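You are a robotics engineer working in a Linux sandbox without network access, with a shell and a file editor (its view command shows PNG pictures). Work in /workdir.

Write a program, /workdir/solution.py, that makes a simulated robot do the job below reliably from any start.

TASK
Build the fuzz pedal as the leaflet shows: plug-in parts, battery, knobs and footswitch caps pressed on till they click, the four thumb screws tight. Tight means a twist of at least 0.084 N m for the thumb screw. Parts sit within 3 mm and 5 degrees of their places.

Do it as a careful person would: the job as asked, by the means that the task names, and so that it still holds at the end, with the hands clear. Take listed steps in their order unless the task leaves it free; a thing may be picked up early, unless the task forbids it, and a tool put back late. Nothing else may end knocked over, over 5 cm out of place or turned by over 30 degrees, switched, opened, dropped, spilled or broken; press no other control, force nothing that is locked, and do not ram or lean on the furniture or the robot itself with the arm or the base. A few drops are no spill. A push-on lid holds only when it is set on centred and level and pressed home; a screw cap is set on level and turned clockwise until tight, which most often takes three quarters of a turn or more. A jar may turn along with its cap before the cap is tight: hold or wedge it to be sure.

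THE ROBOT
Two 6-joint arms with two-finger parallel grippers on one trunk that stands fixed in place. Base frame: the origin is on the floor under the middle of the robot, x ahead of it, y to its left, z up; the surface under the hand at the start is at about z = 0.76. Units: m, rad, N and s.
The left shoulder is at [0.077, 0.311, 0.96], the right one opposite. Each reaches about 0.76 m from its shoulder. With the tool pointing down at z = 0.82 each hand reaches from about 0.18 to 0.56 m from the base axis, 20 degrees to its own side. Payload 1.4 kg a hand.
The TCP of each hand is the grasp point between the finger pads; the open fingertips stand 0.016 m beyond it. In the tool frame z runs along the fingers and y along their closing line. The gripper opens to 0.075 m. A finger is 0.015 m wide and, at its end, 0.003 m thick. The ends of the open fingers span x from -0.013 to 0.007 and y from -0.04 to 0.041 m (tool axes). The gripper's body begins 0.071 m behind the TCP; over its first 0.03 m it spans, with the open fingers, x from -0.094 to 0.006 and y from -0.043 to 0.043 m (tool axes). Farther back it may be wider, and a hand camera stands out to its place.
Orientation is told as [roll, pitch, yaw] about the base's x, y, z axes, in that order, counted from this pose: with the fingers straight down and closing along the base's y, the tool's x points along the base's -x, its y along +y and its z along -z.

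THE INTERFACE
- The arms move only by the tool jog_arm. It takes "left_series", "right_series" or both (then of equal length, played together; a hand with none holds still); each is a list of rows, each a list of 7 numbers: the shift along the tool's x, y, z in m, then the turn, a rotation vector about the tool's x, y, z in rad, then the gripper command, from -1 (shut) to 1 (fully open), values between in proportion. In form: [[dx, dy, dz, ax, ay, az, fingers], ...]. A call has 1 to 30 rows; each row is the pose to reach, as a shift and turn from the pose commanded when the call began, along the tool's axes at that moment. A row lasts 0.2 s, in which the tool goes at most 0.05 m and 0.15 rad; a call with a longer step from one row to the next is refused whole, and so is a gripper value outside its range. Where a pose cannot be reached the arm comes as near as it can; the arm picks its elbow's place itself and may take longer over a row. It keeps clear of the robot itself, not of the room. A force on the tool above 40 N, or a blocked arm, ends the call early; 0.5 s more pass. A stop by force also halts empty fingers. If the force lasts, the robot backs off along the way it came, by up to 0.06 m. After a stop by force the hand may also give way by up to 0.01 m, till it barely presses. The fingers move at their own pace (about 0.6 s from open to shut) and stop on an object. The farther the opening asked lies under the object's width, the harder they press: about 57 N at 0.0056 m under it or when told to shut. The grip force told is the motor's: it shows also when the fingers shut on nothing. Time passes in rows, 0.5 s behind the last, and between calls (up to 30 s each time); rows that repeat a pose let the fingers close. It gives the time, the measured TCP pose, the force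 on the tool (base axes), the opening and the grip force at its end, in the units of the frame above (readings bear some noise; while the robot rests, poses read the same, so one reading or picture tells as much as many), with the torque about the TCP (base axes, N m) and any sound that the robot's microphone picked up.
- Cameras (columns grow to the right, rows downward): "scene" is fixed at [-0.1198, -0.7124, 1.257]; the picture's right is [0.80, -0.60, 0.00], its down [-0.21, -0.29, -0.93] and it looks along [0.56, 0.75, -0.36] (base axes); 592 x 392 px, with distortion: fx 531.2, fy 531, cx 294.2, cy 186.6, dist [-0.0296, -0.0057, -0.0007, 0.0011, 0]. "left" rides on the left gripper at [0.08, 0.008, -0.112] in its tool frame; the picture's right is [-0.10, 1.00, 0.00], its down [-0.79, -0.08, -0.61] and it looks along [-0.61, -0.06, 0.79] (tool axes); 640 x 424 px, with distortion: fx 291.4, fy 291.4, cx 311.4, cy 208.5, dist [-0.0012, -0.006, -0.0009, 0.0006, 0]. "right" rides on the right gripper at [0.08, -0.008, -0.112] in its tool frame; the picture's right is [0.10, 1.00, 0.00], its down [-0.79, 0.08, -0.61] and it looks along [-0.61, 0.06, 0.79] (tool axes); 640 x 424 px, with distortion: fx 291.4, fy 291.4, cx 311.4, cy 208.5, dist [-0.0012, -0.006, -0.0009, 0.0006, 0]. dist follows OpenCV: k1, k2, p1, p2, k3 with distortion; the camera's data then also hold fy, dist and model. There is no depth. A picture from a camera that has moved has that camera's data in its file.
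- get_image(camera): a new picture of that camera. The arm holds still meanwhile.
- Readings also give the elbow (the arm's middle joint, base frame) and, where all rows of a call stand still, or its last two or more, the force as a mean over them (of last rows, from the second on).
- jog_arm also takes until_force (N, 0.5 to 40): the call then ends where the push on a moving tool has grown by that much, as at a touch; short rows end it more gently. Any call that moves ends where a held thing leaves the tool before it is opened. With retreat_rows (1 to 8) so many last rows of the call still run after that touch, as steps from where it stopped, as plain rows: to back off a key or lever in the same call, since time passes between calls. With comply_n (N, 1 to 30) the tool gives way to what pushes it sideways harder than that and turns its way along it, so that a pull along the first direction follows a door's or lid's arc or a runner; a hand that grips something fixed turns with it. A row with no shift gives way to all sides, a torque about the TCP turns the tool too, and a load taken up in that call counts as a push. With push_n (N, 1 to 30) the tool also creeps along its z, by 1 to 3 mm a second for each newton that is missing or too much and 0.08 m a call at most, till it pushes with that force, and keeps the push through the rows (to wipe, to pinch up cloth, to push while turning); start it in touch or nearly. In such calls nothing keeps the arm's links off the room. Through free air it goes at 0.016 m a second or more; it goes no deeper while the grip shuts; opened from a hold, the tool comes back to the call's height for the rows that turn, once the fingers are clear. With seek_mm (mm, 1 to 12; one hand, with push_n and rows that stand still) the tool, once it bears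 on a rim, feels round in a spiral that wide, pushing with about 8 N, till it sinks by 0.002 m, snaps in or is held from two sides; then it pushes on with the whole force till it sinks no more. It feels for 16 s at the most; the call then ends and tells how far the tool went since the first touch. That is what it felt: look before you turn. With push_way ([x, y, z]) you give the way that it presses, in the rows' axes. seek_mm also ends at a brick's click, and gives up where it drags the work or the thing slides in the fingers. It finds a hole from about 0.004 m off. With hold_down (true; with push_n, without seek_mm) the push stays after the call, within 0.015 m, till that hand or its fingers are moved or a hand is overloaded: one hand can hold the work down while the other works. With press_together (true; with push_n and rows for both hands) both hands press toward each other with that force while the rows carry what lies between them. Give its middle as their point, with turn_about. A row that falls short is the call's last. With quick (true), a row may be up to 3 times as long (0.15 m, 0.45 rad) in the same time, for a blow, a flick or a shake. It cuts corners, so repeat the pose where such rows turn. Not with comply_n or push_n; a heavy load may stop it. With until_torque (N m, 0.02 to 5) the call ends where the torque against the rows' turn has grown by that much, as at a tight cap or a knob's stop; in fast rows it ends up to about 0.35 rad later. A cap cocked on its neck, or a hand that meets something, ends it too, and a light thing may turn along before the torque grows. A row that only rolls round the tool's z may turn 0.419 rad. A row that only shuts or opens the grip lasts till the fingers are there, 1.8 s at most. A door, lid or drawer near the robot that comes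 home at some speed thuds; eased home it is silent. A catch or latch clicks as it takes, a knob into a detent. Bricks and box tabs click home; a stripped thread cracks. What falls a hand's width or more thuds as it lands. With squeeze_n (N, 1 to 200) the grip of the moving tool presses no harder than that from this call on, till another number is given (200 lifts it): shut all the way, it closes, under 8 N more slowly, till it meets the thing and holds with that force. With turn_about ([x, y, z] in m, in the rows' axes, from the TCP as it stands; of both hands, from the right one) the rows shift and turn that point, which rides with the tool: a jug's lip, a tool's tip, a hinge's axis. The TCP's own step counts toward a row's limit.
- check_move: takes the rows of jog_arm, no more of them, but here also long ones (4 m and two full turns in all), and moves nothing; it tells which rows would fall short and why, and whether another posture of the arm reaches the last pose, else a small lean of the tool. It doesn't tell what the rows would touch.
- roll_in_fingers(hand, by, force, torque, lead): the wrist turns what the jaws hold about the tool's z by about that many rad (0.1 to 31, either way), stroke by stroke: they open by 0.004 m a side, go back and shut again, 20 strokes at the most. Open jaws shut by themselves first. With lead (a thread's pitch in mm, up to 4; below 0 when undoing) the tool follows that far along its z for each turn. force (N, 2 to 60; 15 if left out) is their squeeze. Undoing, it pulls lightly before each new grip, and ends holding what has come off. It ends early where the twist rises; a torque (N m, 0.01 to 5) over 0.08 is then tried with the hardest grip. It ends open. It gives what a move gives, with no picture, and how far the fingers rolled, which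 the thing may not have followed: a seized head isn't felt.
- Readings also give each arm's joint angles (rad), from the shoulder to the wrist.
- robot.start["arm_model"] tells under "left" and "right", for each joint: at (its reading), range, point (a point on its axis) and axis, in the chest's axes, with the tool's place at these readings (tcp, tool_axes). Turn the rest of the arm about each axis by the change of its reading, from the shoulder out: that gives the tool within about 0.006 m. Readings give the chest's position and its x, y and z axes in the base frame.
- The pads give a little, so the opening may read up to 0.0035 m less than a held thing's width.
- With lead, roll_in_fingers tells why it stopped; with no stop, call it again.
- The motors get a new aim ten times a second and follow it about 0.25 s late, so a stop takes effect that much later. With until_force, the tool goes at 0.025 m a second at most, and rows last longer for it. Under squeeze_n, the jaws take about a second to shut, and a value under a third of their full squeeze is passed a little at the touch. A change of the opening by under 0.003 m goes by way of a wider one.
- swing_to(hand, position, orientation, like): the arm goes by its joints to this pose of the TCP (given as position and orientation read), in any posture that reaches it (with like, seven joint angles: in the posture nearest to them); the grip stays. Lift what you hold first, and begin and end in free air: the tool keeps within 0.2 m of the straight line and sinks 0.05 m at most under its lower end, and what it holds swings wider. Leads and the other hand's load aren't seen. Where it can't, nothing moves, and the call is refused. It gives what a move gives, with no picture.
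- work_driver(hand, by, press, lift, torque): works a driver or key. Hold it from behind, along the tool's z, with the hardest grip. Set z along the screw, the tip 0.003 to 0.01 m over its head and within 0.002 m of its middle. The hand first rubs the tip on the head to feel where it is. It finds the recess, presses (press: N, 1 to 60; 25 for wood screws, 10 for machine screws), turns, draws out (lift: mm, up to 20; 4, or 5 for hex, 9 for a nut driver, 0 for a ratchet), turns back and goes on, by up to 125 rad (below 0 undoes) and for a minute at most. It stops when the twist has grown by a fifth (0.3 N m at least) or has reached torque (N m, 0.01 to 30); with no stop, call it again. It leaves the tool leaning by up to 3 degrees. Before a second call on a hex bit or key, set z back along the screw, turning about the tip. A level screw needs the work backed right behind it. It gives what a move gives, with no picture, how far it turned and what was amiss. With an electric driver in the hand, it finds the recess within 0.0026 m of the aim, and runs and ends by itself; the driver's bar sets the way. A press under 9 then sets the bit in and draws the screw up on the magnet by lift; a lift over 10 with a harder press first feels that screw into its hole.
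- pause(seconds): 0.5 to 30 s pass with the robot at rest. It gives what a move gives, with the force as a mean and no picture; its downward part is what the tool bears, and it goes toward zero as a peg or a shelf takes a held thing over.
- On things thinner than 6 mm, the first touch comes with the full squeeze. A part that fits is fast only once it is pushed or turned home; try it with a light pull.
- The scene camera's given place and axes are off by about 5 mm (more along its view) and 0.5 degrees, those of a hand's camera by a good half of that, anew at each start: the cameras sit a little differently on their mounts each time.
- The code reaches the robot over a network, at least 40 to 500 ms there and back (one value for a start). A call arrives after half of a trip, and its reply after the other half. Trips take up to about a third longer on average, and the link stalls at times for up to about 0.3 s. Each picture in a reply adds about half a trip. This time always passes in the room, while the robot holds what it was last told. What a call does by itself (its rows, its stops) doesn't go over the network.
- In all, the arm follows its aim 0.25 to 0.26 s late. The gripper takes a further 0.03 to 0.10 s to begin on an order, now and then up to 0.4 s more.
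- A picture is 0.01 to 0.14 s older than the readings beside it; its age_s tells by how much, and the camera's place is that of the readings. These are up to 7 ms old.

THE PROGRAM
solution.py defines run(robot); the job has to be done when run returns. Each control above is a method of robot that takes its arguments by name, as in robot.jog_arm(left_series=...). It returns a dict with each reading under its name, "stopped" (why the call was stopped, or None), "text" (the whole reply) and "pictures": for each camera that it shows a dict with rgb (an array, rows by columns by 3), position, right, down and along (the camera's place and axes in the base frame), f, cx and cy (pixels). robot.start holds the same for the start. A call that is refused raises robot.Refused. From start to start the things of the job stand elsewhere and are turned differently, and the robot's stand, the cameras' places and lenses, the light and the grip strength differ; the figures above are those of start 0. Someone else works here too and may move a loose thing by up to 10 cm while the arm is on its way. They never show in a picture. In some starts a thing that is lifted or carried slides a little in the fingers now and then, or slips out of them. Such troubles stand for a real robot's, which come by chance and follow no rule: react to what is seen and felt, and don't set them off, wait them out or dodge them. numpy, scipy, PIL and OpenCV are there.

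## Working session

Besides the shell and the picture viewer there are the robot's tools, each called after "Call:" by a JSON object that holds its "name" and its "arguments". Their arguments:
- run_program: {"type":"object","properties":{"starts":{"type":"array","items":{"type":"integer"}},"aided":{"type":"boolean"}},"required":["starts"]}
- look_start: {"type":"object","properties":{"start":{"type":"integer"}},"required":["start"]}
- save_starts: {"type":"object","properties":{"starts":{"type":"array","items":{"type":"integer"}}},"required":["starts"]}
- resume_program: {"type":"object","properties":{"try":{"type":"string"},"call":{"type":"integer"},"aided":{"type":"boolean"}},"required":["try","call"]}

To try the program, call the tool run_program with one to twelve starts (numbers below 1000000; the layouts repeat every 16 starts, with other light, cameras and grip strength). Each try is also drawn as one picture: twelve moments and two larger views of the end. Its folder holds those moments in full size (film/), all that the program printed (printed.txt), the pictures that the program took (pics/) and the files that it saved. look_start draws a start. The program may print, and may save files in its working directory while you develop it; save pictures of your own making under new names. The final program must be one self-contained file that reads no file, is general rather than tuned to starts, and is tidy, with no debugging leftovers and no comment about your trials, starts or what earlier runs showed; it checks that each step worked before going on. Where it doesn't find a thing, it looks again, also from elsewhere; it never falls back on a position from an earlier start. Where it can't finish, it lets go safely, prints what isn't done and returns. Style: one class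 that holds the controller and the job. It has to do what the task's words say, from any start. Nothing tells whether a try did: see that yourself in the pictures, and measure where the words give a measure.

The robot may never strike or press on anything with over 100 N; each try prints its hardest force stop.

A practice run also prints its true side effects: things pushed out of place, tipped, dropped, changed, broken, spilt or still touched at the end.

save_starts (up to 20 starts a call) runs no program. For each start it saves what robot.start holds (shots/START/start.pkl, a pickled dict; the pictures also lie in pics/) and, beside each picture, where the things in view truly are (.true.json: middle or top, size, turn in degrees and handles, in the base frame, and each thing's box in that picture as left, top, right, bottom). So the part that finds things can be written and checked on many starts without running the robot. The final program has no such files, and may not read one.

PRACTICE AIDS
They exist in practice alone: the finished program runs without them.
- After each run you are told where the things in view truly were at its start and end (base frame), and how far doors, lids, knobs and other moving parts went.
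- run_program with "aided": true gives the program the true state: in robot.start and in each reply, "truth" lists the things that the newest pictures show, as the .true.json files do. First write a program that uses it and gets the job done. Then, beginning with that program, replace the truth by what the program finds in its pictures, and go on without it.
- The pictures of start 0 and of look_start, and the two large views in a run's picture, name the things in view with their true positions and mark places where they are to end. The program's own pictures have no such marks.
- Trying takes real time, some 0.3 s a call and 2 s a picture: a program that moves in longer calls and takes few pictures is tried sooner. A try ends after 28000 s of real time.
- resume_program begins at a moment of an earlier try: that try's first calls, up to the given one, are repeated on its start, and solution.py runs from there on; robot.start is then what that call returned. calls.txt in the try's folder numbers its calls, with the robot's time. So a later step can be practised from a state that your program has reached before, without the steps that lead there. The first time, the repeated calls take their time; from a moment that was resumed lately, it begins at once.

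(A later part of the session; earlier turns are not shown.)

```bash
cd /workdir; awk '/===== install right knob/{f=1} /===== install right cap/{f=0} f' runs/024_start8/log.txt | cut -c1-200; ls runs/024_start8 | head -30; cat runs/024_start8/printed.txt | cut -c1-400
```

```text
 683 ===== install right knob cpu 151
 690 cand knob -15 s0.21 c0.06 [501.5 -318.7 800.1] t88 [-15, -15, -15]
 690 NOT THERE
 696 cand knob 27 s0.63 c0.78 [564.2 -285.0 786.3] t1 [27, 20, 20]
 702 cand knob 29 s0.61 c0.50 [564.6 -285.2 786.1] t3 [29, 29, 29]
 702 pointer True 94.5
 702 plan knob direct contact [0.0 0.0 11.5] w 20.4 lean 3 3 room 9
 711 gripped 17.8 pre: knob s0.81 n39 u2.0 calls 9
 713 lifted 17.8 knob unseen [5.5 -0.0 19.6]
 716  aim True pedal s0.67 n237 u5.6  [-1.0 1.5 21.6][0.1 -0.3 0.0]
 720  lined 4 [0.3 -0.0 14.8][0.3 0.0 0.6]
 721  aim True pedal s0.60 n234 u3.6  [0.2 0.5 14.6][0.4 -0.0 0.6]
 725  lined 4 [-0.2 -0.0 12.8][-0.1 0.4 0.2]
 726   down [0.8 0.3 7.2][0.0 -0.1 -0.0] [5.8 3.7 -0.7]
 727   down [1.3 0.6 1.7][0.1 -0.3 -0.0] [-1.8 -0.9 2.6]
 728   !! None heard: snap
 728   push 7 [1.6 0.5 -0.1][0.1 -0.4 -0.0] [-4.2 -2.7 4.7]
 729   push 1 [1.0 0.3 0.6][0.1 -0.2 -0.0] [-2.2 -1.9 0.3]
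 729 ENTERED knob
 732 ===== install right knob cpu 160
 741 cand knob 18 s0.56 c0.42 [500.1 -143.6 785.1] t2 [18, 18, 18]
 741 pointer True 1.5
 741 plan knob direct contact [0.0 0.0 11.1] w 20.4 lean 5 4 room 9
 754 gripped 18.4 pre: knob s0.63 n38 u2.5 calls 13
 756 lifted 18.4 knob unseen [5.0 -0.0 19.8]
 758  aim True pedal s0.70 n209 u2.8  [0.5 0.8 22.7][0.1 -0.2 -0.1]
 760  lined 2 [-0.2 -0.1 15.2][-0.1 -0.2 -0.2]
 761  aim True pedal s0.71 n202 u3.8  [0.3 0.1 15.3][-0.0 -0.3 -0.2]
 768  lined 7 [-0.7 -0.5 12.9][-0.5 0.1 -1.5]
 769   down [-0.0 0.1 6.5][-0.1 -0.0 -0.4] [-0.9 1.0 1.4]
 770   !! None heard: snap
 770   down [0.6 0.5 0.8][-0.1 -0.1 -0.4] [1.1 -0.1 3.5]
 771   push 1 [0.2 0.1 0.9][-0.2 -0.0 -0.4] [-2.0 0.1 -0.7]
 771 ENTERED knob
 774 ===== install right knob cpu 170
 783 cand knob 29 s0.70 c0.39 [498.9 -215.0 786.1] t1 [28, 27, 24]
 783 pointer True 47.2
 783 plan knob direct contact [0.0 0.0 11.1] w 20.4 lean 5 4 room 9
 790 gripped 17.2 pre: knob s0.80 n30 u1.1 calls 7
 792 lifted 17.2 knob unseen [6.2 0.0 19.2]
 794  aim True pedal s0.63 n204 u1.9  [-0.4 0.6 22.7][0.2 -0.1 -0.2]
 795  lined 1 [0.1 -0.1 14.4][0.1 -0.2 0.1]
 796  aim True pedal s0.67 n202 u1.8  [-0.1 -0.2 14.3][0.1 -0.2 0.0]
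 798  lined 2 [0.2 0.2 13.5][0.1 -0.2 -0.2]
 799   down [0.2 0.1 6.8][0.2 -0.3 0.0] [0.6 0.4 1.3]
 800   down [0.4 0.2 0.4][0.2 -0.4 0.0] [-0.6 0.7 2.7]
 801   !! None heard: snap
 801   push 7 [0.7 0.3 -0.7][0.2 -0.4 0.0] [2.5 0.6 6.7]
 802   push 1 [0.5 0.2 -0.6][0.2 -0.5 0.0] [-0.8 -0.5 0.8]
 802 ENTERED knob
ca16_transistor.pkl
ca345_screw.pkl
ca690_knob.pkl
calls.pkl
calls.txt
ck112.pkl
ck140.pkl
ck16.pkl
ck186.pkl
ck252.pkl
ck298.pkl
ck338.pkl
ck382.pkl
ck480.pkl
ck53.pkl
ck546.pkl
ck625.pkl
ck683.pkl
ck732.pkl
ck774.pkl
ck805.pkl
ck840.pkl
ck882.pkl
ck883.pkl
ck94.pkl
film
film.png
log.txt
p0023tour.jpg
p0053tour.jpg
surve 16, fetch 37, boar 41, surve 18, fetch 28, pane 46, scre 66, scre 46, scre 40, scre 44, tight 98, tight 66, tight 79, tight 58, knob 49, knob 42, knob 31, cap 35, cap 42, park 0, park 1
```

```bash
cd /workdir; awk '/===== install right cap/{f=1} f' runs/024_start2/log.txt | cut -c1-170 | head -220
```

```text
 787 ===== install right cap cpu 192
 794 cand cap 39 s0.67 c0.96 [507.7 -253.5 783.5] t1 [39, 39, 30]
 794 plan cap direct contact [0.0 0.0 7.8] w 21.6 lean 5 4 room 9
 803 gripped 20.3 pre: cap s0.78 n28 u0.8 calls 9
 805 lifted 20.3 cap unseen [5.4 0.0 19.0]
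 807  aim True pedal s0.59 n196 u3.6  [-0.6 1.4 19.4][0.1 0.1 0.2]
 809  lined 2 [-0.1 -0.2 11.5][-0.3 0.1 0.1]
 810  aim True pedal s0.58 n171 u2.9  [-0.1 -0.5 11.4][-0.4 0.1 0.1]
 815  lined 5 [-0.1 0.3 9.3][-0.8 0.2 -2.9]
 816   down [-0.4 0.2 5.0][-0.2 0.2 -0.3] [0.2 -0.1 2.2]
 817   push 7 [-0.5 -0.1 1.3][-0.3 0.2 -0.3] [-1.0 -0.7 4.3]
 818   push 10 [-0.5 -0.5 0.4][-0.4 0.2 -0.3] [2.2 1.9 9.3]
 819   !! None heard: snap
 819   push 13 [-0.6 -0.6 -0.7][-0.3 0.1 -0.3] [0.2 0.5 10.4]
 820   push 1 [-1.1 -0.3 -0.0][-0.3 0.3 -0.3] [-0.3 -0.3 1.2]
 820 ENTERED cap
 823 ===== install right cap cpu 201
 832 cand cap 40 s0.74 c0.90 [507.9 -181.1 783.3] t2 [40, 39, 39]
 832 plan cap direct contact [0.0 0.0 7.8] w 21.6 lean 5 4 room 9
 844 gripped 19.1 pre: cap s0.71 n28 u1.3 calls 12
 846 lifted 19.1 cap unseen [3.7 0.0 19.5]
 848  aim True pedal s0.68 n131 u1.8  [-0.8 0.3 17.8][-0.2 0.3 -0.2]
 853  lined 5 [-0.2 -0.1 11.0][-0.4 -0.1 -1.3]
 854  aim True pedal s0.69 n132 u2.1  [0.0 -0.1 11.1][-0.4 -0.1 -1.3]
 861  lined 7 [-0.1 0.1 9.9][-0.1 0.5 -4.5]
 862   down [-0.1 -0.5 6.7][-0.1 0.2 -0.3] [1.5 -0.1 4.3]
 863   push 7 [-0.3 -0.7 6.2][-0.1 0.3 -0.2] [0.9 -0.4 6.1]
 864   push 10 [-0.3 -0.9 5.8][-0.2 0.3 -0.2] [-1.9 0.6 7.8]
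 865   push 13 [-0.4 -1.1 5.6][-0.2 0.3 -0.2] [0.2 0.6 10.5]
 866   push 16 [-0.4 -1.1 5.4][-0.2 0.3 -0.1] [0.1 1.3 14.2]
 867   push 1 [-0.9 -1.1 6.4][-0.2 0.4 -0.1] [1.9 1.9 1.7]
 868   down [-2.2 -1.7 10.1][-0.2 0.5 -0.1] [0.0 0.0 -1.7]
 869  aim True pedal s0.70 n133 u2.7  [-2.0 -1.8 10.2][-0.2 0.5 -0.1]
 872  lined 3 [-0.2 0.2 8.9][-0.0 -0.0 2.2]
 873   down [0.2 -0.3 6.4][0.0 0.1 0.4] [-0.2 0.3 4.0]
 874   push 7 [0.1 -0.4 6.1][-0.0 0.1 0.4] [-0.6 -1.1 5.3]
 875   push 10 [0.1 -0.4 6.0][-0.0 0.1 0.4] [-0.3 0.0 8.4]
 876   push 13 [0.2 -0.7 5.6][-0.1 0.1 0.4] [0.0 1.3 10.5]
 877   push 16 [0.1 -0.8 5.4][-0.1 0.1 0.4] [0.4 1.4 15.0]
 878   push 1 [-0.0 -0.5 6.3][0.1 0.2 0.4] [1.1 1.4 1.9]
 879   down [-1.4 -1.4 10.0][0.0 0.3 0.4] [0.3 0.5 -1.1]
 880  aim True pedal s0.64 n133 u2.1  [-1.4 -1.2 10.0][0.0 0.2 0.4]
 882  lined 2 [0.7 0.3 9.8][-0.4 -0.4 -4.2]
 883   down [1.3 -0.2 6.4][0.1 -0.2 0.2] [0.1 0.5 4.0]
 884   push 7 [1.1 -0.5 6.2][0.0 -0.1 0.2] [-1.1 -0.5 5.0]
 885   push 10 [1.2 -0.4 6.1][0.0 -0.1 0.2] [0.1 0.1 8.4]
 886   push 13 [1.2 -0.6 5.8][-0.0 -0.1 0.2] [1.0 0.0 12.5]
 887   push 16 [1.2 -0.6 5.5][-0.0 -0.1 0.2] [0.2 0.3 15.0]
 888   push 1 [0.8 -0.5 6.1][0.0 -0.0 0.2] [0.3 1.1 3.9]
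 889   down [-1.4 -1.9 9.3][-0.3 0.4 0.2] [-0.2 -1.5 -1.3]
 890  aim True pedal s0.67 n133 u2.3  [-1.5 -1.8 9.2][-0.3 0.4 0.2]
 892  lined 2 [-0.7 0.7 9.6][0.0 0.5 -5.6]
 893   down [-0.7 -0.5 6.5][-0.1 0.4 -0.1] [1.0 -0.1 4.5]
 894   push 7 [-0.6 -0.6 6.3][-0.2 0.3 -0.1] [0.9 1.2 6.3]
 895   push 10 [-0.7 -1.0 5.7][-0.3 0.4 -0.1] [-1.0 -0.4 8.5]
 896   push 13 [-0.8 -1.1 5.6][-0.3 0.4 -0.1] [-1.1 -0.8 11.9]
 897   push 16 [-0.8 -1.1 5.3][-0.3 0.4 -0.1] [-0.8 0.4 13.9]
 898   push 1 [-1.1 -1.1 6.1][-0.3 0.5 -0.1] [-0.1 -0.1 1.8]
 899   down [-2.9 -2.1 8.7][-0.5 0.7 -0.1] [0.1 0.1 -2.7]
 900  aim True pedal s0.66 n131 u2.2  [-3.0 -1.9 8.6][-0.4 0.8 -0.0]
 904  lined 4 [0.0 -1.3 8.9][-0.4 0.1 -1.3]
 905   down [0.9 -1.1 6.5][-0.2 -0.0 0.2] [2.6 1.2 5.3]
 906   push 7 [0.8 -1.7 5.8][-0.4 0.0 0.2] [0.9 0.3 6.0]
 907   push 10 [1.0 -1.6 5.6][-0.4 -0.0 0.2] [-1.0 0.1 9.0]
 908   push 13 [1.0 -1.8 5.3][-0.4 -0.0 0.2] [-0.8 -0.5 11.1]
 909   push 16 [0.6 -2.1 4.8][-0.5 0.1 0.3] [-0.4 0.3 13.0]
 910   push 1 [0.5 -2.0 6.0][-0.4 0.1 0.3] [-1.0 0.1 1.6]
 911   down [-1.7 -3.3 8.1][-0.7 0.5 0.3] [0.7 0.0 -1.8]
 912  aim True pedal s0.65 n132 u1.9  [-1.7 -3.2 8.1][-0.7 0.5 0.3]
 915  lined 3 [0.9 1.0 8.9][-0.2 -0.2 -3.4]
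 916   down [0.6 1.0 6.4][0.2 0.1 0.2] [-0.5 -0.3 4.1]
 917   push 7 [0.3 0.5 5.9][0.1 0.2 0.3] [-1.2 -0.8 6.5]
 918   push 10 [0.5 0.7 5.7][0.1 0.2 0.3] [-1.7 -1.7 8.6]
 919   push 13 [0.6 0.7 5.2][0.1 0.2 0.3] [0.3 0.4 11.6]
 920   push 16 [0.7 0.7 4.9][0.1 0.1 0.4] [0.4 -0.5 14.6]
 921   push 1 [0.5 0.7 6.3][0.2 0.1 0.4] [-0.4 0.0 3.5]
 922   down [-1.4 -0.5 8.8][-0.1 0.5 0.4] [0.3 -1.1 -1.4]
 923  aim True pedal s0.67 n131 u2.1  [-1.3 -0.6 8.9][-0.1 0.5 0.4]
 923  lined 0 [-1.3 -0.6 8.9][-0.1 0.5 0.4]
 924   down [-1.8 -0.7 6.1][-0.1 0.2 -0.1] [0.8 0.3 4.3]
 925   push 7 [-1.5 -0.9 6.0][-0.2 0.2 -0.0] [0.9 1.0 5.8]
 926   push 10 [-1.6 -1.3 5.4][-0.3 0.2 -0.0] [-0.5 -0.9 10.3]
 927   push 13 [-1.6 -1.2 5.4][-0.3 0.2 -0.0] [0.0 0.3 12.1]
 928   push 16 [-1.7 -1.4 5.1][-0.3 0.3 0.0] [-0.9 0.2 13.7]
 929   push 1 [-1.9 -1.0 6.2][-0.2 0.2 0.0] [0.9 0.8 1.3]
 930   down [-3.1 -1.6 8.9][-0.2 0.4 0.0] [0.4 -0.5 -2.8]
 931  aim True pedal s0.69 n130 u2.0  [-3.1 -1.6 8.8][-0.2 0.4 0.0]
 933  lined 2 [1.2 -0.7 9.7][-0.2 -0.0 -1.6]
 934   down [1.6 -1.2 6.4][-0.0 -0.2 0.0] [-0.1 0.4 4.4]
 935   push 7 [1.6 -1.6 6.1][-0.1 -0.2 0.1] [-0.3 -0.2 6.6]
 936   push 10 [1.6 -1.6 5.8][-0.1 -0.2 0.1] [-0.1 -0.7 8.1]
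 937   push 13 [1.5 -1.7 5.4][-0.1 -0.2 0.2] [-0.2 0.4 11.8]
 938   push 16 [1.5 -1.7 5.1][-0.1 -0.2 0.2] [1.2 0.1 14.0]
 939   push 1 [1.0 -1.6 5.9][-0.1 -0.1 0.2] [0.0 -0.2 1.8]
 940   down [-0.6 -2.4 9.9][-0.2 0.1 0.2] [1.0 0.2 -1.3]
 941  aim True pedal s0.69 n131 u2.2  [-0.5 -2.5 9.9][-0.2 0.1 0.2]
 943  lined 2 [-0.7 1.6 8.9][-0.2 0.3 -2.6]
 944   down [0.1 1.8 6.4][0.3 0.0 -0.1] [0.4 -0.9 3.5]
 945   push 7 [0.0 1.4 5.9][0.2 -0.1 -0.1] [0.9 0.6 5.4]
 946   push 10 [-0.4 0.9 5.4][0.1 0.1 -0.1] [-0.1 0.3 8.0]
 947   push 13 [-0.2 1.0 5.1][0.1 0.1 -0.1] [0.2 0.7 11.8]
 948   push 16 [-0.1 0.7 4.7][-0.0 0.0 -0.1] [0.9 0.4 14.8]
 949   push 1 [-0.5 0.9 5.7][0.1 0.1 -0.0] [-1.7 -0.6 1.9]
 950   down [-2.5 -0.2 9.0][-0.1 0.4 -0.0] [-0.1 0.5 -1.4]
 951  aim True pedal s0.67 n130 u1.4  [-2.6 -0.1 8.9][-0.1 0.4 0.0]
 954  lined 3 [-1.1 -1.5 9.2][0.2 0.5 -1.3]
 955   down [-0.5 -1.5 6.3][0.2 0.2 -0.3] [1.4 0.0 4.6]
 956   push 7 [-0.4 -1.9 6.1][0.1 0.2 -0.2] [0.6 1.2 5.4]
 957   push 10 [-0.6 -2.1 5.5][0.0 0.2 -0.1] [-1.0 -1.1 7.3]
 958   push 13 [-0.6 -2.2 5.4][0.0 0.2 -0.1] [0.3 -1.1 10.9]
 959   push 16 [-0.7 -2.2 5.0][0.0 0.2 -0.1] [-0.2 1.1 13.8]
 960   push 1 [-0.9 -2.0 5.6][0.1 0.3 -0.1] [-0.3 -0.9 1.9]
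 961   down [-2.1 -3.2 8.7][-0.2 0.6 -0.2] [0.5 -0.2 -2.5]
 962  aim True pedal s0.64 n133 u2.1  [-2.2 -2.9 8.7][-0.2 0.6 -0.1]
 964  lined 2 [1.9 1.0 9.0][0.0 -0.0 1.1]
 965   down [3.3 0.8 6.2][0.1 -0.2 -0.1] [-1.5 -0.9 2.1]
 966   push 7 [3.5 0.2 5.9][-0.0 -0.2 -0.1] [-1.4 -1.2 4.6]
 967   push 10 [3.3 0.1 5.4][-0.0 -0.2 -0.1] [-0.7 -0.2 7.7]
 968   push 13 [3.2 0.0 5.0][-0.0 -0.2 -0.1] [0.3 -0.7 10.9]
 969   push 16 [3.0 -0.4 4.4][-0.2 -0.2 -0.2] [-2.4 -1.4 14.1]
 970   push 1 [3.2 -0.1 5.8][-0.1 -0.2 -0.1] [-0.3 -0.6 2.5]
 971   down [1.1 -1.2 8.0][-0.3 0.2 -0.1] [0.3 -0.1 -2.2]
 972  aim True pedal s0.70 n133 u2.3  [1.2 -1.2 8.0][-0.3 0.2 -0.2]
 975  lined 3 [-1.7 0.6 9.1][-0.1 -0.3 -1.6]
 976   down [-2.2 1.1 6.3][0.2 0.1 -0.4] [-0.7 -0.9 3.9]
 977   push 7 [-2.0 0.5 6.0][-0.0 0.0 -0.3] [-1.2 -1.6 5.9]
 978   push 10 [-2.1 0.4 5.6][-0.0 0.0 -0.2] [-1.1 -0.9 7.3]
 979   push 13 [-2.3 0.2 5.2][-0.1 0.1 -0.2] [-0.1 0.1 11.2]
 980   push 16 [-2.4 0.1 4.9][-0.1 0.1 -0.2] [-0.6 1.1 13.9]
 981   push 1 [-2.7 0.2 6.1][-0.0 0.2 -0.2] [0.8 1.0 0.9]
 982   down [-4.5 -0.7 8.6][-0.2 0.6 -0.2] [-0.5 0.3 -2.3]
Setback: the cap does not go in.
 982 RECOVER cap 18.7
 983   down [-5.9 -1.4 28.2][-0.4 0.9 -0.2] [0.2 0.4 -1.5]
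 986   down [60.6 -123.5 -50.6][-0.1 0.2 -75.1] [0.9 -0.6 3.3]
 998 cand cap 47 s0.72 c0.97 [367.4 -244.3 757.9] t2 [46, 46, 45]
 998 plan cap direct contact [0.0 0.0 7.3] w 21.6 lean 0 1 room 9
1005 gripped 20.2 pre: cap s0.64 n40 u1.2 calls 7
1007 lifted 20.2 cap unseen [-2.1 0.0 17.8]
1010  aim True pedal s0.66 n115 u1.5  [-0.2 -0.3 18.9][-0.2 0.1 -0.1]
1011  lined 1 [-0.3 -0.2 11.6][-0.1 0.2 0.2]
1012  aim True pedal s0.68 n115 u2.4  [-0.3 -0.3 11.6][-0.1 0.2 0.2]
1019  lined 7 [-0.2 -0.1 9.1][-0.8 0.8 -7.3]
1020   down [-0.1 -0.5 2.6][0.2 0.1 0.1] [1.0 0.9 0.9]
1021   down [0.2 -0.3 1.7][0.2 0.1 0.1] [0.4 -0.6 4.3]
1022   push 7 [-0.1 -0.7 1.3][0.1 0.1 0.0] [0.1 0.0 5.4]
1023   push 10 [0.1 -1.0 1.3][0.0 0.0 0.0] [0.7 1.0 6.8]
1024   !! None heard: snap
1024   push 13 [0.2 -1.0 -0.0][0.0 -0.0 0.1] [0.0 -0.5 10.5]
1025   push 1 [-0.3 -1.0 0.6][0.1 0.1 0.1] [-2.0 0.4 1.7]
1025 ENTERED cap
1028 ===== park left  cpu 235
1028 ===== park right  cpu 235
```

```bash
cd /workdir/runs/024_start2; ls | grep -E 'p0(80[5-9]|84[0-9]|85[0-9])|p10' ; ls pics | wc -l; python3 - <<'E'
import cv2,numpy as np
ims=[cv2.imread(f) for f in ['p0805lift.jpg','p0846lift.jpg','p1007lift.jpg']]
h=max(i.shape[0] for i in ims)
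cv2.imwrite('/workdir/v/cap_l1.png',np.hstack([cv2.copyMakeBorder(i,0,h-i.shape[0],0,4,0) for i in ims]))
E
cat /workdir/dev/runner.py | head -120; cat /workdir/dev/vis.py
```

```text
p0805lift.jpg
p0807aim.jpg
p0846lift.jpg
p0848aim.jpg
p0854aim.jpg
p1007lift.jpg
p1010aim.jpg
p1012aim.jpg
424
"""dev harness: logs every call, saves overlays, checkpoints; solution.py = few lines that call main(robot, experiment)."""
import sys,os,pickle,time,traceback,shutil
os.environ.setdefault('OMP_NUM_THREADS','1'); os.environ.setdefault('OPENBLAS_NUM_THREADS','1')
sys.path.insert(0,'/workdir/dev')
from vis import *
cv2.setNumThreads(1)
class Logged:
    def __init__(s,robot,n0=0):
        s._r=robot; s.start=robot.start; s.Refused=robot.Refused; s.n=n0; s.f=open('calls.pkl','wb'); s.last=robot.start; s.truth={}
        pickle.dump(('start',{},pack(robot.start)),s.f); s.f.flush()
    def __getattr__(s,name):
        fn=getattr(s._r,name)
        def call(**kw):
            try: r=fn(**kw)
            except s.Refused as e:
                pickle.dump((name,kw,str(e)),s.f); s.f.flush(); s.n+=1; raise
            s.n+=1; pickle.dump((name,kw,pack(r)),s.f); s.f.flush()
            if 'clock' in r: s.last=r
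            if r.get('truth'): s.truth=r['truth']['things'] if isinstance(r['truth'],dict) else r['truth']
            return r
        return call
def pack(r):
    r=dict(r); r['pictures']={k:{**p,'rgb':cv2.imencode('.png',p['rgb'],[cv2.IMWRITE_PNG_COMPRESSION,1])[1]} for k,p in (r.get('pictures') or {}).items()}; return r
def unpack(r):
    if isinstance(r,str): return r
    r=dict(r); r['pictures']={k:{**p,'rgb':cv2.imdecode(p['rgb'],1)} for k,p in r['pictures'].items()}; return r
def read_calls(d):
    out=[]
    with open(d+'/calls.pkl','rb') as f:
        while True:
            try: out.append(pickle.load(f))
            except (EOFError,pickle.UnpicklingError): return out
class Done(BaseException): pass
class Replay:
    class Refused(Exception): pass
    def __init__(s,d):
        s.calls=read_calls(d); s.start=unpack(s.calls[0][2]); s.n=0; s.last=s.start
    def __getattr__(s,name):
        def call(**kw):
            s.n+=1
            if s.n>=len(s.calls): raise Done('end of log')
            nm,k,r=s.calls[s.n]
            if nm!=name: raise Done(f'diverged at {s.n}: {name} instead of {nm}')
            if isinstance(r,str): raise s.Refused(r)
            r=unpack(r)
            if 'clock' in r: s.last=r
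            return r
        return call
def extra_text(r):
    import re
    keep=[l for l in r['text'].split('\n') if not re.match(r'(clock|(left|right)_(position|orientation|ft_|width|gripper_f|joint|elbow)|chest|(left|right) joints allow|truth)',l)]
    return ' | '.join(keep)[:600]
def survey(b,h,hook=None):
    if not hasattr(b,'T'): b.T={n:b.add(n) for n in DECKS}
    T=b.T; s=1 if h is b.left else -1; n,n2=('board','parts tray') if s>0 else ('panel','panel tray')
    b.travel(h,frame((0.45,0.2*s,0.955),TOOL_DOWN)); b.look(h); first=b.views[-1]
    ok=b.find_outline(T[n],first,(0.58,0.2*s),(0.1,0.1),np.arange(0,360,7.5)*DEG)
    mid=T[n].pose[:3,3]-((0.055,0,0.012) if s>0 else (0.042,0,0.015))
    for (x,y),bear,dist in (((-0.03,0),0,0.22),((-0.05,0.045),-30,0.17),((0.04,0.045),-25,0.17),((0.05,0),0,0.18),((0.04,-0.045),35,0.17),((-0.05,-0.045),40,0.17),((-0.06,0),0,0.17)):
        b.travel(h,b.viewpoint(h,mid+(x,y,0),bear*DEG,dist)); b.look(h)
    ok2=b.find_outline(T[n2],first,mid[:2],(0.05,0.05),np.arange(-12,13,3)*DEG)
    if hook: hook(b,h)
    b.travel(h,b.viewpoint(h,np.array([0.57,-0.02,0.77]),0,0.22)); b.look(h)
    if T['enclosure'].pose is None: ok3=b.find_outline(T['enclosure'],b.views[-1],(0.55,-0.02),(0.1,0.08),np.arange(-12,13,4)*DEG)
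    else: ok3=b.measure(b.views[-1],T['enclosure']) or print('no lock')
    b.travel(h,b.viewpoint(h,T['enclosure'].pose[:3,3]+(0,0,0.01),40*s*DEG,0.18)); b.look(h)
    if not(ok and ok2 and ok3): print('SURVEY',h.side,ok,ok2,ok3)
def freeze(b,path,extra=None):
    """light snapshot: the pictures are taken from the run's calls.pkl again"""
    r=b.robot; b.robot=None; keep=[(v,v.rgb,v.fields,v.tints) for v in b.views]; shapes=b.shapes; own={k:b.__dict__.pop(k) for k in list(b.__dict__) if callable(b.__dict__[k])}
    for v in b.views:
        if hasattr(v,'n'): v.rgb=v.fields=None
        v.tints={}
    b.extra=extra; b.shapes=None
    try: pickle.dump(b,open(path,'wb'))
    finally:
        b.robot=r; b.shapes=shapes; b.extra=None; b.__dict__.update(own)
        for v,*k in keep: v.rgb,v.fields,v.tints=k
_look=PedalBuilder.look
def look(b,*a):
    n=getattr(b.robot,'n',None); r=_look(b,*a)
    if n is not None: b.views[-1].n=n+1
    return r
PedalBuilder.look=look
CALLS={}
def checkpoint(b,label=''):
    if isinstance(b.robot,Logged): freeze(b,f'ck{b.robot.n}.pkl'); print('CK',b.robot.n,label)
def thaw(path,robot=None,d=None):
    b=pickle.load(open(path,'rb')); b.shapes=make_shapes(); d=d or os.path.dirname(path)
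    for t in b.things: t.shape=b.shapes[t.name]; t.tilt=getattr(t,'tilt',0.0)
    for v in b.views:
        if v.rgb is None:
            if d not in CALLS: CALLS.clear(); CALLS[d]=read_calls(d)
            w=make_view(unpack(CALLS[d][v.n][2])['pictures'][v.hand.side]); v.rgb,v.fields=w.rgb,w.fields
    b.robot=robot; return b
def resume(robot,run,n):
    import glob
    return thaw(glob.glob(f'/workdir/runs/{run}*/ck{n}.pkl')[0],Logged(robot,n))
def rerun(exp,run,n0,run0,spy=None):
    """replays a resumed run with the same code"""
    import glob
    r=Replay(glob.glob(f'/workdir/runs/{run}*')[0]); b=thaw(glob.glob(f'/workdir/runs/{run0}*/ck{n0}.pkl')[0],r)
    if spy: spy(b)
    try: exp(b)
    except Done as e: print(e)
    return b
import sys,pickle,time
sys.path.insert(0,'/workdir/dev')
import build
if 'prog' not in sys.modules: build.load()
from prog import *
import prog
np.set_printoptions(linewidth=200,suppress=True,precision=2)
def overlay(b,v,things=None,scale=2,box=None,gam=0.8,extra=(),pad=12):
    things=b.others() if things is None else things
    ms=[seen_marks(v,t.shape,t.pose,b.blockers(v,t,t.pose[:3,3])) for t in things if t.pose is not None]
    ms+=[seen_marks(v,s,p,[]) for s,p in extra]
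    if isinstance(box,str):
        px=np.vstack([m.pixels for m in ms]); box=np.r_[np.maximum(px.min(0)-pad,0),np.minimum(px.max(0)+pad,v.size)].astype(int) if len(px) else None
    if box is None: box=(0,0,*v.size)
    ms.append(seen_marks(v,v.gripper,v.pose@v.tool,[]))
    x0,y0,x1,y1=[int(max(0,c)) for c in box]
    im=(255*(np.clip(v.rgb[y0:y1,x0:x1,::-1],0,255)/255)**gam).astype(np.uint8); im=cv2.resize(im,None,fx=scale,fy=scale,interpolation=cv2.INTER_CUBIC)
    for m in ms:
      for p,n in zip(m.pixels,m.normals):
        c=(p-(x0,y0)+0.5)*scale-0.5; t=n[::-1]*[1,-1]*(1.5 if scale>1.5 else 0.5)
        cv2.line(im,tuple(((c-t)*16).astype(int)),tuple(((c+t)*16).astype(int)),(0,255,255),1,cv2.LINE_AA,4)
    return im[::-1,::-1].copy()
def tile(ims,cols,out='/workdir/v/a.png'):
    rows=[]
    for i in range(0,len(ims),cols):
        r=ims[i:i+cols];H=max(x.shape[0] for x in r); rows.append(np.hstack([np.pad(x,((0,H-x.shape[0]),(0,2),(0,0))) for x in r]))
    W=max(r.shape[1] for r in rows); cv2.imwrite(out,np.vstack([np.pad(r,((0,2),(0,W-r.shape[1]),(0,0))) for r in rows]))
def ps(T): return f'{T[:3,3]*1000} yaw {yaw_of(T)/DEG:.1f} tilt {tilt_of(T)/DEG:.1f}'
def scatter(x,y,c=None,title='',size=(380,300)):
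    im=np.full((size[1],size[0],3),255,np.uint8); x=np.array(x,float);y=np.array(y,float); c=np.zeros(len(x)) if c is None else np.array(c,float)
    X=(x-x.min())/(np.ptp(x)+1e-9)*(size[0]-20)+10; Y=size[1]-12-(y-y.min())/(np.ptp(y)+1e-9)*(size[1]-36); cc=(c-c.min())/(np.ptp(c)+1e-9)
    if y.min()<0<y.max(): y0=int(size[1]-12+y.min()/np.ptp(y)*(size[1]-36)); cv2.line(im,(0,y0),(size[0],y0),(200,200,200))
    for a,b_,k in zip(X,Y,cc): cv2.circle(im,(int(a),int(b_)),2,(255*(1-k),0,255*k),-1)
    cv2.putText(im,f'{title} x {x.min():.3g}..{x.max():.3g} y {y.min():.3g}..{y.max():.3g}',(2,12),0,0.42,(0,0,0),1,cv2.LINE_AA); return im
```

View /workdir/v/cap_l1.png

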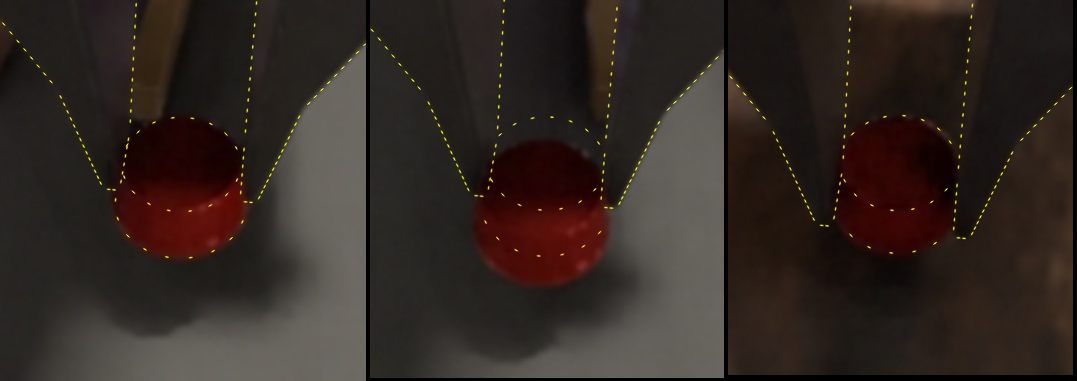

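```bash
cd /workdir; cat > dev/steps.py <<'E'
import sys,re
d=sys.argv[1]; k=int(sys.argv[2]); full=len(sys.argv)>3
n=-1
for l in open(d+'/log.txt'):
    if '=====' in l: n+=1
    if n==k and (full or not re.search(r' push (7|10|13|1) | lined |down .*\] \[.*-\d\.\d\]$',l)): print(l.rstrip()[:175])
E
for s in 13 14 10; do cat runs/024_start$s/printed.txt | cut -c1-300; done; python3 dev/steps.py runs/024_start13 7 | head -120
```

```text
surve 16, fetch 34, boar 40, capa 39, capa 35, chip 48, rela 42, tran 217, tran 31, batt 35, park 1, park 0
surve 16, fetch 30, boar 37, capa 62, capa 85, chip 35, rela 47, tran 39, tran 116, batt 39, park 1, park 0
surve 16, fetch 29, boar 45, capa 32, capa 37, chip 68, rela 86, tran 33, tran 108, batt 44, park 1, park 0
 254 ===== install left transistor cpu 70
 262 cand transistor 7 s0.36 c0.24 [493.0 179.6 787.7] t86 [7, 7, 5]
 269 cand transistor 4 s0.30 c0.19 [493.4 179.4 788.3] t90 [3, 3, 3]
 269 NOT THERE
 275 cand transistor 8 s0.30 c0.37 [529.3 128.1 788.1] t90 [7, 7, 7]
 282 cand transistor 9 s0.29 c0.25 [539.8 118.1 789.0] t90 [9, 6, 5]
 289 cand transistor 5 s0.22 c0.22 [540.2 116.2 787.2] t92 [5, 5, 4]
 289 NOT THERE
 295 cand transistor 8 s0.30 c0.29 [491.1 181.8 786.5] t90 [7, 5, 5]
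 302 cand transistor 4 s0.37 c0.16 [493.3 168.0 786.1] t90 [4, 3, 3]
 302 NOT THERE
 308 cand transistor 10 s0.31 c0.31 [491.3 164.0 786.9] t89 [10, 10, 9]
 314 cand transistor 6 s0.25 c0.25 [491.8 163.6 786.1] t91 [6, 4, 4]
 321 cand transistor 4 s0.20 c0.23 [491.9 163.5 787.6] t90 [3, 3, 3]
 321 NOT THERE
 327 cand transistor 8 s0.43 c0.22 [493.3 179.3 785.9] t88 [7, 7, 6]
 334 cand transistor 5 s0.41 c0.16 [493.4 168.6 785.7] t90 [3, 3, 3]
 334 NOT THERE
 340 cand transistor 10 s0.30 c0.33 [490.7 183.4 786.6] t88 [10, 9, 9]
 347 cand transistor 8 s0.31 c0.27 [491.6 181.3 786.4] t90 [8, 7, 6]
 354 cand transistor 6 s0.40 c0.17 [493.8 168.3 786.5] t90 [4, 4, 0]
 354 NOT THERE
 360 cand transistor 10 s0.44 c0.28 [492.1 166.9 785.5] t83 [8, 7, 7]
 367 cand transistor 6 s0.49 c0.15 [492.6 167.8 784.5] t87 [5, 5, 4]
 367 NOT THERE
 373 cand transistor 6 s0.05 c0.38 [486.3 105.0 781.6] t0 [4, 4, 4]
 380 cand transistor 5 s0.38 c0.28 [484.7 106.2 782.2] t0 [2, 2, 1]
 380 NOT THERE
 386 cand transistor 11 s0.17 c0.78 [460.1 259.9 780.0] t0 [9, 9, 6]
 393 cand transistor -3 s0.13 c0.03 [459.7 263.2 779.9] t0 [-4, -4, -4]
 393 NOT THERE
 399 cand transistor 6 s0.36 c0.29 [483.1 209.0 780.3] t1 [3, -1, -2]
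 406 cand transistor 4 s0.30 c0.24 [483.5 209.2 782.5] t1 [0, -5, -6]
 406 NOT THERE
 412 cand transistor 4 s0.00 c0.55 [653.5 306.3 761.6] t90 [4, 4, 4]
 418 cand transistor 10 s0.28 c0.32 [539.8 116.4 786.6] t90 [9, 8, 8]
 425 cand transistor 8 s0.28 c0.26 [540.5 118.9 785.5] t90 [4, 4, 4]
 432 cand transistor 5 s0.12 c0.36 [526.0 131.5 788.0] t91 [5, 4, 3]
 432 NOT THERE
 438 cand transistor 21 s0.52 c0.59 [619.5 89.5 781.1] t1 [21, 5, 4]
 438 plan transistor direct contact [0.0 0.0 11.8] w 9.7 lean 35 35 room 9
 446 gripped 8.8 pre: transistor s0.38 n50 u1.4 calls 8
 448 lifted 8.8 transistor unseen [11.8 0.0 22.1]
 450  aim True board s0.64 n391 u3.8  [0.4 -0.4 17.0][0.2 -0.1 0.0]
 459  aim True board s0.62 n392 u2.7  [-0.3 -0.1 8.6][0.2 1.4 3.6]
 464   down [0.3 -1.5 4.2][-0.1 -0.1 -0.2] [-0.6 -0.4 2.1]
 467   !! None heard: snap
 468 ENTERED transistor
```

```bash
cd /workdir; python3 dev/steps.py runs/024_start14 8 | head -70; python3 dev/steps.py runs/024_start14 4 | head -50;  python3 dev/steps.py runs/024_start10 8 | head -70; python3 dev/steps.py runs/024_start13 0
```

```text
 351 ===== install left transistor cpu 187
 358 cand transistor 11 s0.14 c0.52 [536.5 249.6 788.8] t90 [9, 8, 8]
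 365 cand transistor 16 s0.22 c0.51 [532.3 249.9 790.3] t90 [16, 16, 15]
 365 NOT THERE
 371 cand transistor 14 s0.18 c0.48 [532.3 249.4 789.9] t90 [14, 12, 11]
 378 cand transistor 14 s0.30 c0.42 [532.6 249.6 790.4] t91 [14, 14, 13]
 384 cand transistor 20 s0.26 c0.47 [532.8 250.0 790.3] t91 [20, 20, 20]
 384 plan transistor REST [390.   192.9  764.29] yaw 180.0 tilt 90.0 contact [-1.4 0.4 7.1] w 14.2 lean 15 0 room 9
 396 gripped 12.9 pre: transistor s0.26 n60 u1.8 calls 12
 398 lifted 12.9 transistor unseen [-0.4 -7.1 15.5]
 412 cand transistor 20 s0.36 c0.52 [391.7 192.7 764.1] t91 [18, 18, 15]
 412 plan transistor REST [495.   200.   784.27] yaw 0.0 tilt 0.0 contact [0.0 0.0 11.3] w 9.7 lean 35 55 room 9
 421 gripped 9.0 pre: transistor s0.22 n52 u2.2 calls 9
 423 lifted 9.0 transistor unseen [6.9 0.0 20.2]
 438 cand transistor 21 s0.52 c0.54 [493.7 197.6 784.5] t1 [21, 20, 20]
 438 plan transistor direct contact [0.0 0.0 11.7] w 9.7 lean 0 0 room 9
 446 gripped 8.8 pre: transistor s0.56 n43 u0.5 calls 8
 448 lifted 8.8 transistor unseen [-2.2 0.0 23.9]
 450  aim True board s0.62 n405 u2.4  [-2.0 -0.1 17.2][-0.2 0.0 -0.2]
 458  aim True board s0.63 n381 u1.9  [0.5 0.1 9.6][0.1 -0.3 -0.6]
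 461   down [0.0 -0.1 4.5][0.1 -0.1 0.1] [-0.2 0.5 4.7]
 463   !! None heard: snap
 464 ENTERED transistor
 145 ===== install left capacitor cpu 92
 152 cand capacitor 34 s0.44 c0.81 [550.4 108.9 790.9] t90 [33, 32, 30]
 152 plan capacitor REST [390.   190.95 765.65] yaw 180.0 tilt 90.0 contact [-0.4 0.2 9.1] w 18.1 lean 30 0 room 9
 159 gripped 16.9 pre: capacitor s0.40 n45 u1.2 calls 7
 161 lifted 16.9 capacitor unseen [3.6 -9.1 13.8]
 175 cand capacitor 35 s0.45 c0.80 [391.4 190.6 764.8] t90 [35, 34, 34]
 175 plan capacitor REST [495.   200.   785.35] yaw 0.0 tilt 0.0 contact [0.0 0.0 13.4] w 10.6 lean 35 55 room 9
 185 gripped 9.9 pre: capacitor s0.40 n52 u2.7 calls 10
 187 lifted 9.9 capacitor unseen [8.3 -0.0 20.0]
 203 cand capacitor 34 s0.57 c0.73 [497.6 199.4 786.2] t3 [34, 33, 30]
 203 plan capacitor direct contact [0.0 0.0 14.2] w 10.6 lean 4 5 room 9
 210 gripped 9.3 pre: capacitor s0.79 n39 u1.9 calls 7
 212 lifted 9.3 capacitor unseen [6.3 -0.0 24.4]
 215  aim True board s0.49 n364 u3.8  [0.8 -0.6 16.6][0.0 0.3 -0.3]
 219  aim True board s0.48 n360 u2.7  [0.0 -0.4 9.3][-0.1 0.3 -0.6]
 224   down [-0.1 0.3 5.1][-0.1 0.1 -0.1] [-0.8 1.3 3.4]
 226   !! None heard: snap
 227 ENTERED capacitor
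 346 ===== install left transistor cpu 152
 353 cand transistor -3 s0.08 c0.02 [587.3 88.1 779.8] t0 [-8, -10, -12]
 353 NOT THERE
 359 cand transistor 15 s0.14 c0.49 [606.9 127.4 794.7] t180 [12, 11, 11]
 366 cand transistor 12 s0.32 c0.64 [616.3 133.5 786.1] t90 [11, 11, 9]
 372 cand transistor 19 s0.34 c0.60 [617.3 132.3 786.6] t90 [19, 19, 17]
 372 plan transistor REST [304.17 275.74 760.97] yaw -126.0 tilt 90.0 contact [0.0 0.0 9.6] w 9.7 lean 30 30 room 9
 382 gripped 8.8 pre: transistor s0.45 n61 u1.8 calls 10
 384 lifted 8.8 transistor unseen [4.0 0.0 17.1]
 397 cand transistor 22 s0.40 c0.61 [306.2 277.9 761.1] t88 [21, 21, 21]
 397 plan transistor REST [480.   205.   780.67] yaw 0.0 tilt 0.0 contact [0.0 0.0 11.8] w 9.7 lean 35 55 room 9
 404 gripped 8.8 pre: transistor s0.42 n58 u2.0 calls 7
 406 lifted 8.8 transistor unseen [7.7 0.0 20.4]
 421 cand transistor 22 s0.52 c0.64 [481.8 205.1 781.0] t1 [22, 21, 20]
 421 plan transistor direct contact [0.0 0.0 11.7] w 9.7 lean 0 0 room 9
 430 gripped 8.9 pre: transistor s0.51 n39 u2.6 calls 9
 432 lifted 8.9 transistor unseen [-1.2 0.0 24.7]
 434  aim True board s0.62 n405 u2.5  [-1.9 -1.1 16.8][-0.2 0.2 0.1]
 441  aim True board s0.62 n395 u3.9  [1.3 1.1 8.9][-0.3 -0.0 -0.4]
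 448   down [0.9 0.4 4.4][0.1 -0.1 0.0] [0.5 1.6 4.7]
 450   !! None heard: snap
 451 ENTERED transistor
   0 ===== survey left  cpu 1
   2 outline board True [612.64 171.23 790.76] yaw -1.2 tilt 0.0
  16 outline parts tray True [554.85 173.92 785.27] yaw -0.1 tilt 0.0
  16 cand battery 93 s0.70 c0.51 [488.8 232.4 790.3] t12 [93, -30, -40]
  16 cand relay 52 s0.71 c0.66 [552.9 242.0 785.3] t1 [52, 52, 51]
  16 cand capacitor 8 s0.43 c0.50 [648.0 87.1 785.2] t0 [8, 8, 8]
  16 cand capacitor 7 s0.54 c0.63 [627.6 258.0 786.2] t0 [7, 6, 6]
  16 cand chip 20 s0.55 c0.56 [494.2 84.5 785.1] t0 [19, 19, 19]
  16 cand transistor 15 s0.19 c0.36 [488.0 183.2 790.1] t85 [13, 12, 12]
  16 cand transistor 12 s0.41 c0.40 [554.8 125.6 785.3] t4 [10, 10, 10]
```

```bash
cd /workdir; for s in 1 4 8 11 6 2; do cat runs/024_start$s/printed.txt | cut -c1-300; done; python3 dev/steps.py runs/024_start1 6 | head -60;  python3 dev/steps.py runs/024_start4 5 | head -70; python3 dev/steps.py runs/024_start11 2 | head -70
```

```text
surve 16, fetch 27, boar 35, surve 18, fetch 27, pane 47, scre 50, scre 109, scre 42, scre 40, tight 67, tight 95, tight 66, tight 72, knob 40, knob 36, knob 42, cap 34, cap 34, park 0, park 1
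surve 16, fetch 34, boar 38, surve 18, fetch 27, pane 99, scre 42, scre 32, scre 38, scre 45, tight 60, tight 66, tight 74, tight 69, knob 41, knob 33, knob 44, cap 42, cap 46, park 0, park 1
surve 16, fetch 37, boar 41, surve 18, fetch 28, pane 46, scre 66, scre 46, scre 40, scre 44, tight 98, tight 66, tight 79, tight 58, knob 49, knob 42, knob 31, cap 35, cap 42, park 0, park 1
surve 16, fetch 32, boar 62, surve 18, fetch 31, pane 45, scre 43, scre 39, scre 36, scre 45, tight 61, tight 68, tight 77, tight 66, knob 39, knob 39, knob 32, cap 39, cap 38, park 0, park 1
surve 16, fetch 27, boar 41, surve 18, fetch 27, pane 42, scre 43, scre 44, scre 34, scre 36, tight 104, tight 67, tight 116, tight 60, knob 35, knob 37, knob 33, cap 35, cap 42, park 0, park 1
surve 16, fetch 27, boar 46, surve 18, fetch 28, pane 44, scre 41, scre 40, scre 46, scre 33, tight 104, tight 63, tight 120, tight 47, knob 41, knob 30, knob 43, cap 36, cap 205, park 0, park 1
 170 ===== install right screw cpu 81
 177 cand screw 29 s0.55 c0.66 [469.0 -177.8 784.6] t1 [29, 24, 10]
 177 plan screw direct contact [0.0 0.0 13.8] w 12.6 lean 0 1 room 9
 184 gripped 11.7 pre: screw s0.75 n39 u0.8 calls 7
 186 lifted 11.7 screw unseen [-2.5 0.0 22.9]
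 188  aim True pedal s0.65 n137 u2.1  [0.0 -0.0 15.9][-0.2 0.0 0.0]
 197  aim True pedal s0.63 n118 u2.6  [0.8 0.2 9.3][0.0 -0.3 0.4]
 202   down [0.2 0.3 1.6][-0.1 -0.0 -0.1] [0.2 -0.4 1.2]
 203   push 3 [0.4 0.5 1.5][-0.0 -0.1 -0.1] [-1.9 -0.3 0.8]
 206  aim True pedal s0.61 n111 u2.9  [0.8 0.9 6.6][0.0 -0.1 -0.1]
 210   down [-0.0 -0.4 0.2][-0.2 0.2 0.2] [-0.8 0.8 3.4]
 210 ENTERED screw
 211   down [0.1 -0.2 -0.0][-0.1 0.1 0.1] [0.8 0.4 5.6]
 220 sits True [-0.4 -0.6 0.4][-2.5 0.0 -0.5] screw s0.65 n41 u1.3 ; screw s0.68 n38 u1.9
 133 ===== install right panel cpu 81
 135 plan panel direct contact [0.1 0.0 13.4] w 59.4 lean 30 30 room 9
 142 gripped 59.3 pre: panel s0.64 n314 u2.2 calls 7
 144 lifted 59.3 panel s0.62 n243 u0.5 [9.4 0.2 19.0]
 146  aim True enclosure s0.65 n96 u2.3 panel s0.67 n243 u0.6 [-5.1 -2.0 24.3][-0.5 1.3 -0.1]
 155  aim True enclosure s0.67 n91 u2.9 panel s0.67 n243 u0.2 [-0.7 0.1 21.1][-0.1 -0.1 0.0]
 164  aim True enclosure s0.66 n55 u7.5 panel s0.66 n242 u0.1 [-3.6 -1.8 9.2][-0.2 0.3 0.0]
 173   down [0.5 -0.7 3.3][-0.1 -0.2 -0.1] [-0.5 0.7 2.0]
 173 ENTERED panel
 174   down [0.6 -0.7 2.8][-0.1 -0.2 -0.2] [-1.6 -1.4 3.7]
 183 sits False [1.4 -0.4 2.1][-0.2 -1.8 -0.2] panel s0.60 n228 u4.3 ; panel s0.61 n285 u3.7
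Setback: the panel does not lie in its place.
 183 RECOVER None 75.0
 191 plan panel direct contact [-0.0 0.0 13.7] w 59.4 lean 2 0 room 9
 198 gripped 59.2 pre: panel s0.60 n275 u2.7 calls 7
 200 lifted 59.2 panel s0.75 n248 u1.4 [-1.6 0.2 22.5]
 202  aim True enclosure s0.88 n108 u2.0 panel s0.75 n248 u0.5 [1.4 1.0 27.8][0.0 -0.4 0.1]
 211  aim True enclosure s0.91 n103 u2.0 panel s0.76 n248 u0.4 [1.4 -0.2 20.5][-0.2 -0.3 -0.0]
 217  aim True enclosure s0.84 n80 u1.9 panel s0.75 n243 u0.2 [1.5 0.8 12.7][0.1 -0.4 -0.1]
 222 ENTERED panel
 223   down [0.4 0.2 0.6][-0.1 0.0 0.1] [0.1 0.2 1.7]
 232 sits True [0.4 0.6 0.7][-0.2 0.3 -0.3] panel s0.67 n236 u5.1 ; panel s0.59 n290 u3.4
  48 ===== install left board cpu 55
  50 plan board REST [360.   200.   761.51] yaw 80.0 tilt 0.0 contact [22.4 0.0 8.2] w 11.4 lean 23 23 room 9
  64 gripped 11.0 pre: board s0.56 n437 u3.0 calls 14
  66 lifted 11.0 board s0.56 n345 u1.2 [-16.4 -0.1 26.8]
  75 plan board direct contact [21.8 0.0 8.2] w 11.4 lean 24 22 room 9
  84 gripped 10.8 pre: board s0.79 n501 u5.4 calls 9
  86 lifted 10.8 board s0.76 n468 u0.9 [24.2 -0.1 11.3]
  89  aim True enclosure s0.70 n253 u3.5 board s0.75 n468 u0.6 [-2.0 -0.3 19.4][0.0 0.3 -0.3]
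  98  aim True enclosure s0.72 n234 u3.4 board s0.75 n468 u0.6 [0.3 0.1 10.8][0.3 0.0 -0.3]
 100   down [-0.2 -0.2 3.9][0.1 0.0 -0.0] [0.2 -0.2 0.1]
 100 ENTERED board
 101   down [-0.0 -0.3 0.6][0.1 0.0 -0.0] [-0.2 -0.6 3.9]
 110 sits True [0.0 -0.2 -0.1][-0.2 -0.1 -0.3] board s0.71 n453 u1.2 ; board s0.62 n391 u1.7
```

```bash
cd /workdir; cat dev/rp.py; cat > dev/k2.py <<'E'
# replay a run; at each check_hold of a small part, compare the estimate with truth and try wide fits
import sys
from x12 import *
import x12
d=sys.argv[1]; x12.START=int(d.split('start')[-1])
r=Replay(d); recs=[]
def tr_of(b,t):
    T=r.calls[r.n][2].get('truth') or []
    T=T['things'] if isinstance(T,dict) else T
    c=apply(t.pose,t.shape.middle)
    T=sorted([x for x in T if t.name in x['name']],key=lambda x:np.linalg.norm(np.array(x['centre'])-c))
    return T[0] if T and np.linalg.norm(np.array(T[0]['centre'])-c)<0.03 else None
def after(b,res,n,h):
    t=h.held
    if t.name in DECKS: return
    v=b.views[-1]
    recs.append(dict(n=N(b),name=t.name,pose=t.pose.copy(),local=t.local.copy(),pivot=t.pivot.copy(),hand=h.pose.copy(),view=v.pose.copy(),tool=v.tool.copy(),width=h.width,truth=tr_of(b,t),side=h.side))
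wrapm('check_hold',after)
def a_rp(b,res,n,t,views,*a): recs.append(dict(n=N(b),name='pointer',pose=t.pose.copy(),truth=tr_of(b,t),views=[(v.n,v.pose.copy()) for v in views]))
wrapm('read_pointer',a_rp)
import tr; tr.LOG[0]=open('/dev/null','w')
b=PedalBuilder(r); steps=b.steps()
steps=steps[:10] if x12.START in LEFT else steps[:3]+steps[10:]
try:
    for s in steps: b.insist(*s[1:])
except Done as e: print(e)
pickle.dump(recs,open(f'/workdir/cache/held_{x12.START}.pkl','wb')); print(d,r.n,len(r.calls),len(recs))
E
cd dev; (for s in 8 2 1 4 6 11; do python3 k2.py ../runs/024_start$s; done > ../cache/k2a.txt 2>&1 &) ; (for s in 3 9 10 13 14 15; do python3 k2.py ../runs/024_start$s; done > ../cache/k2b.txt 2>&1 &) ; sleep 280; cat ../cache/k2?.txt
```

```text
"""replays a logged run from a checkpoint and stops at the n-th call"""
from runner import *
def upto(run,ck,stop,action):
    r=Replay(f'/workdir/runs/{run}'); r.n=ck; r.calls=r.calls[:stop+1]; b=thaw(f'/workdir/runs/{run}/ck{ck}.pkl',r)
    try: action(b)
    except Done as e: pass
    return b
../runs/024_start8 882 884 35
../runs/024_start3 429 431 25
```

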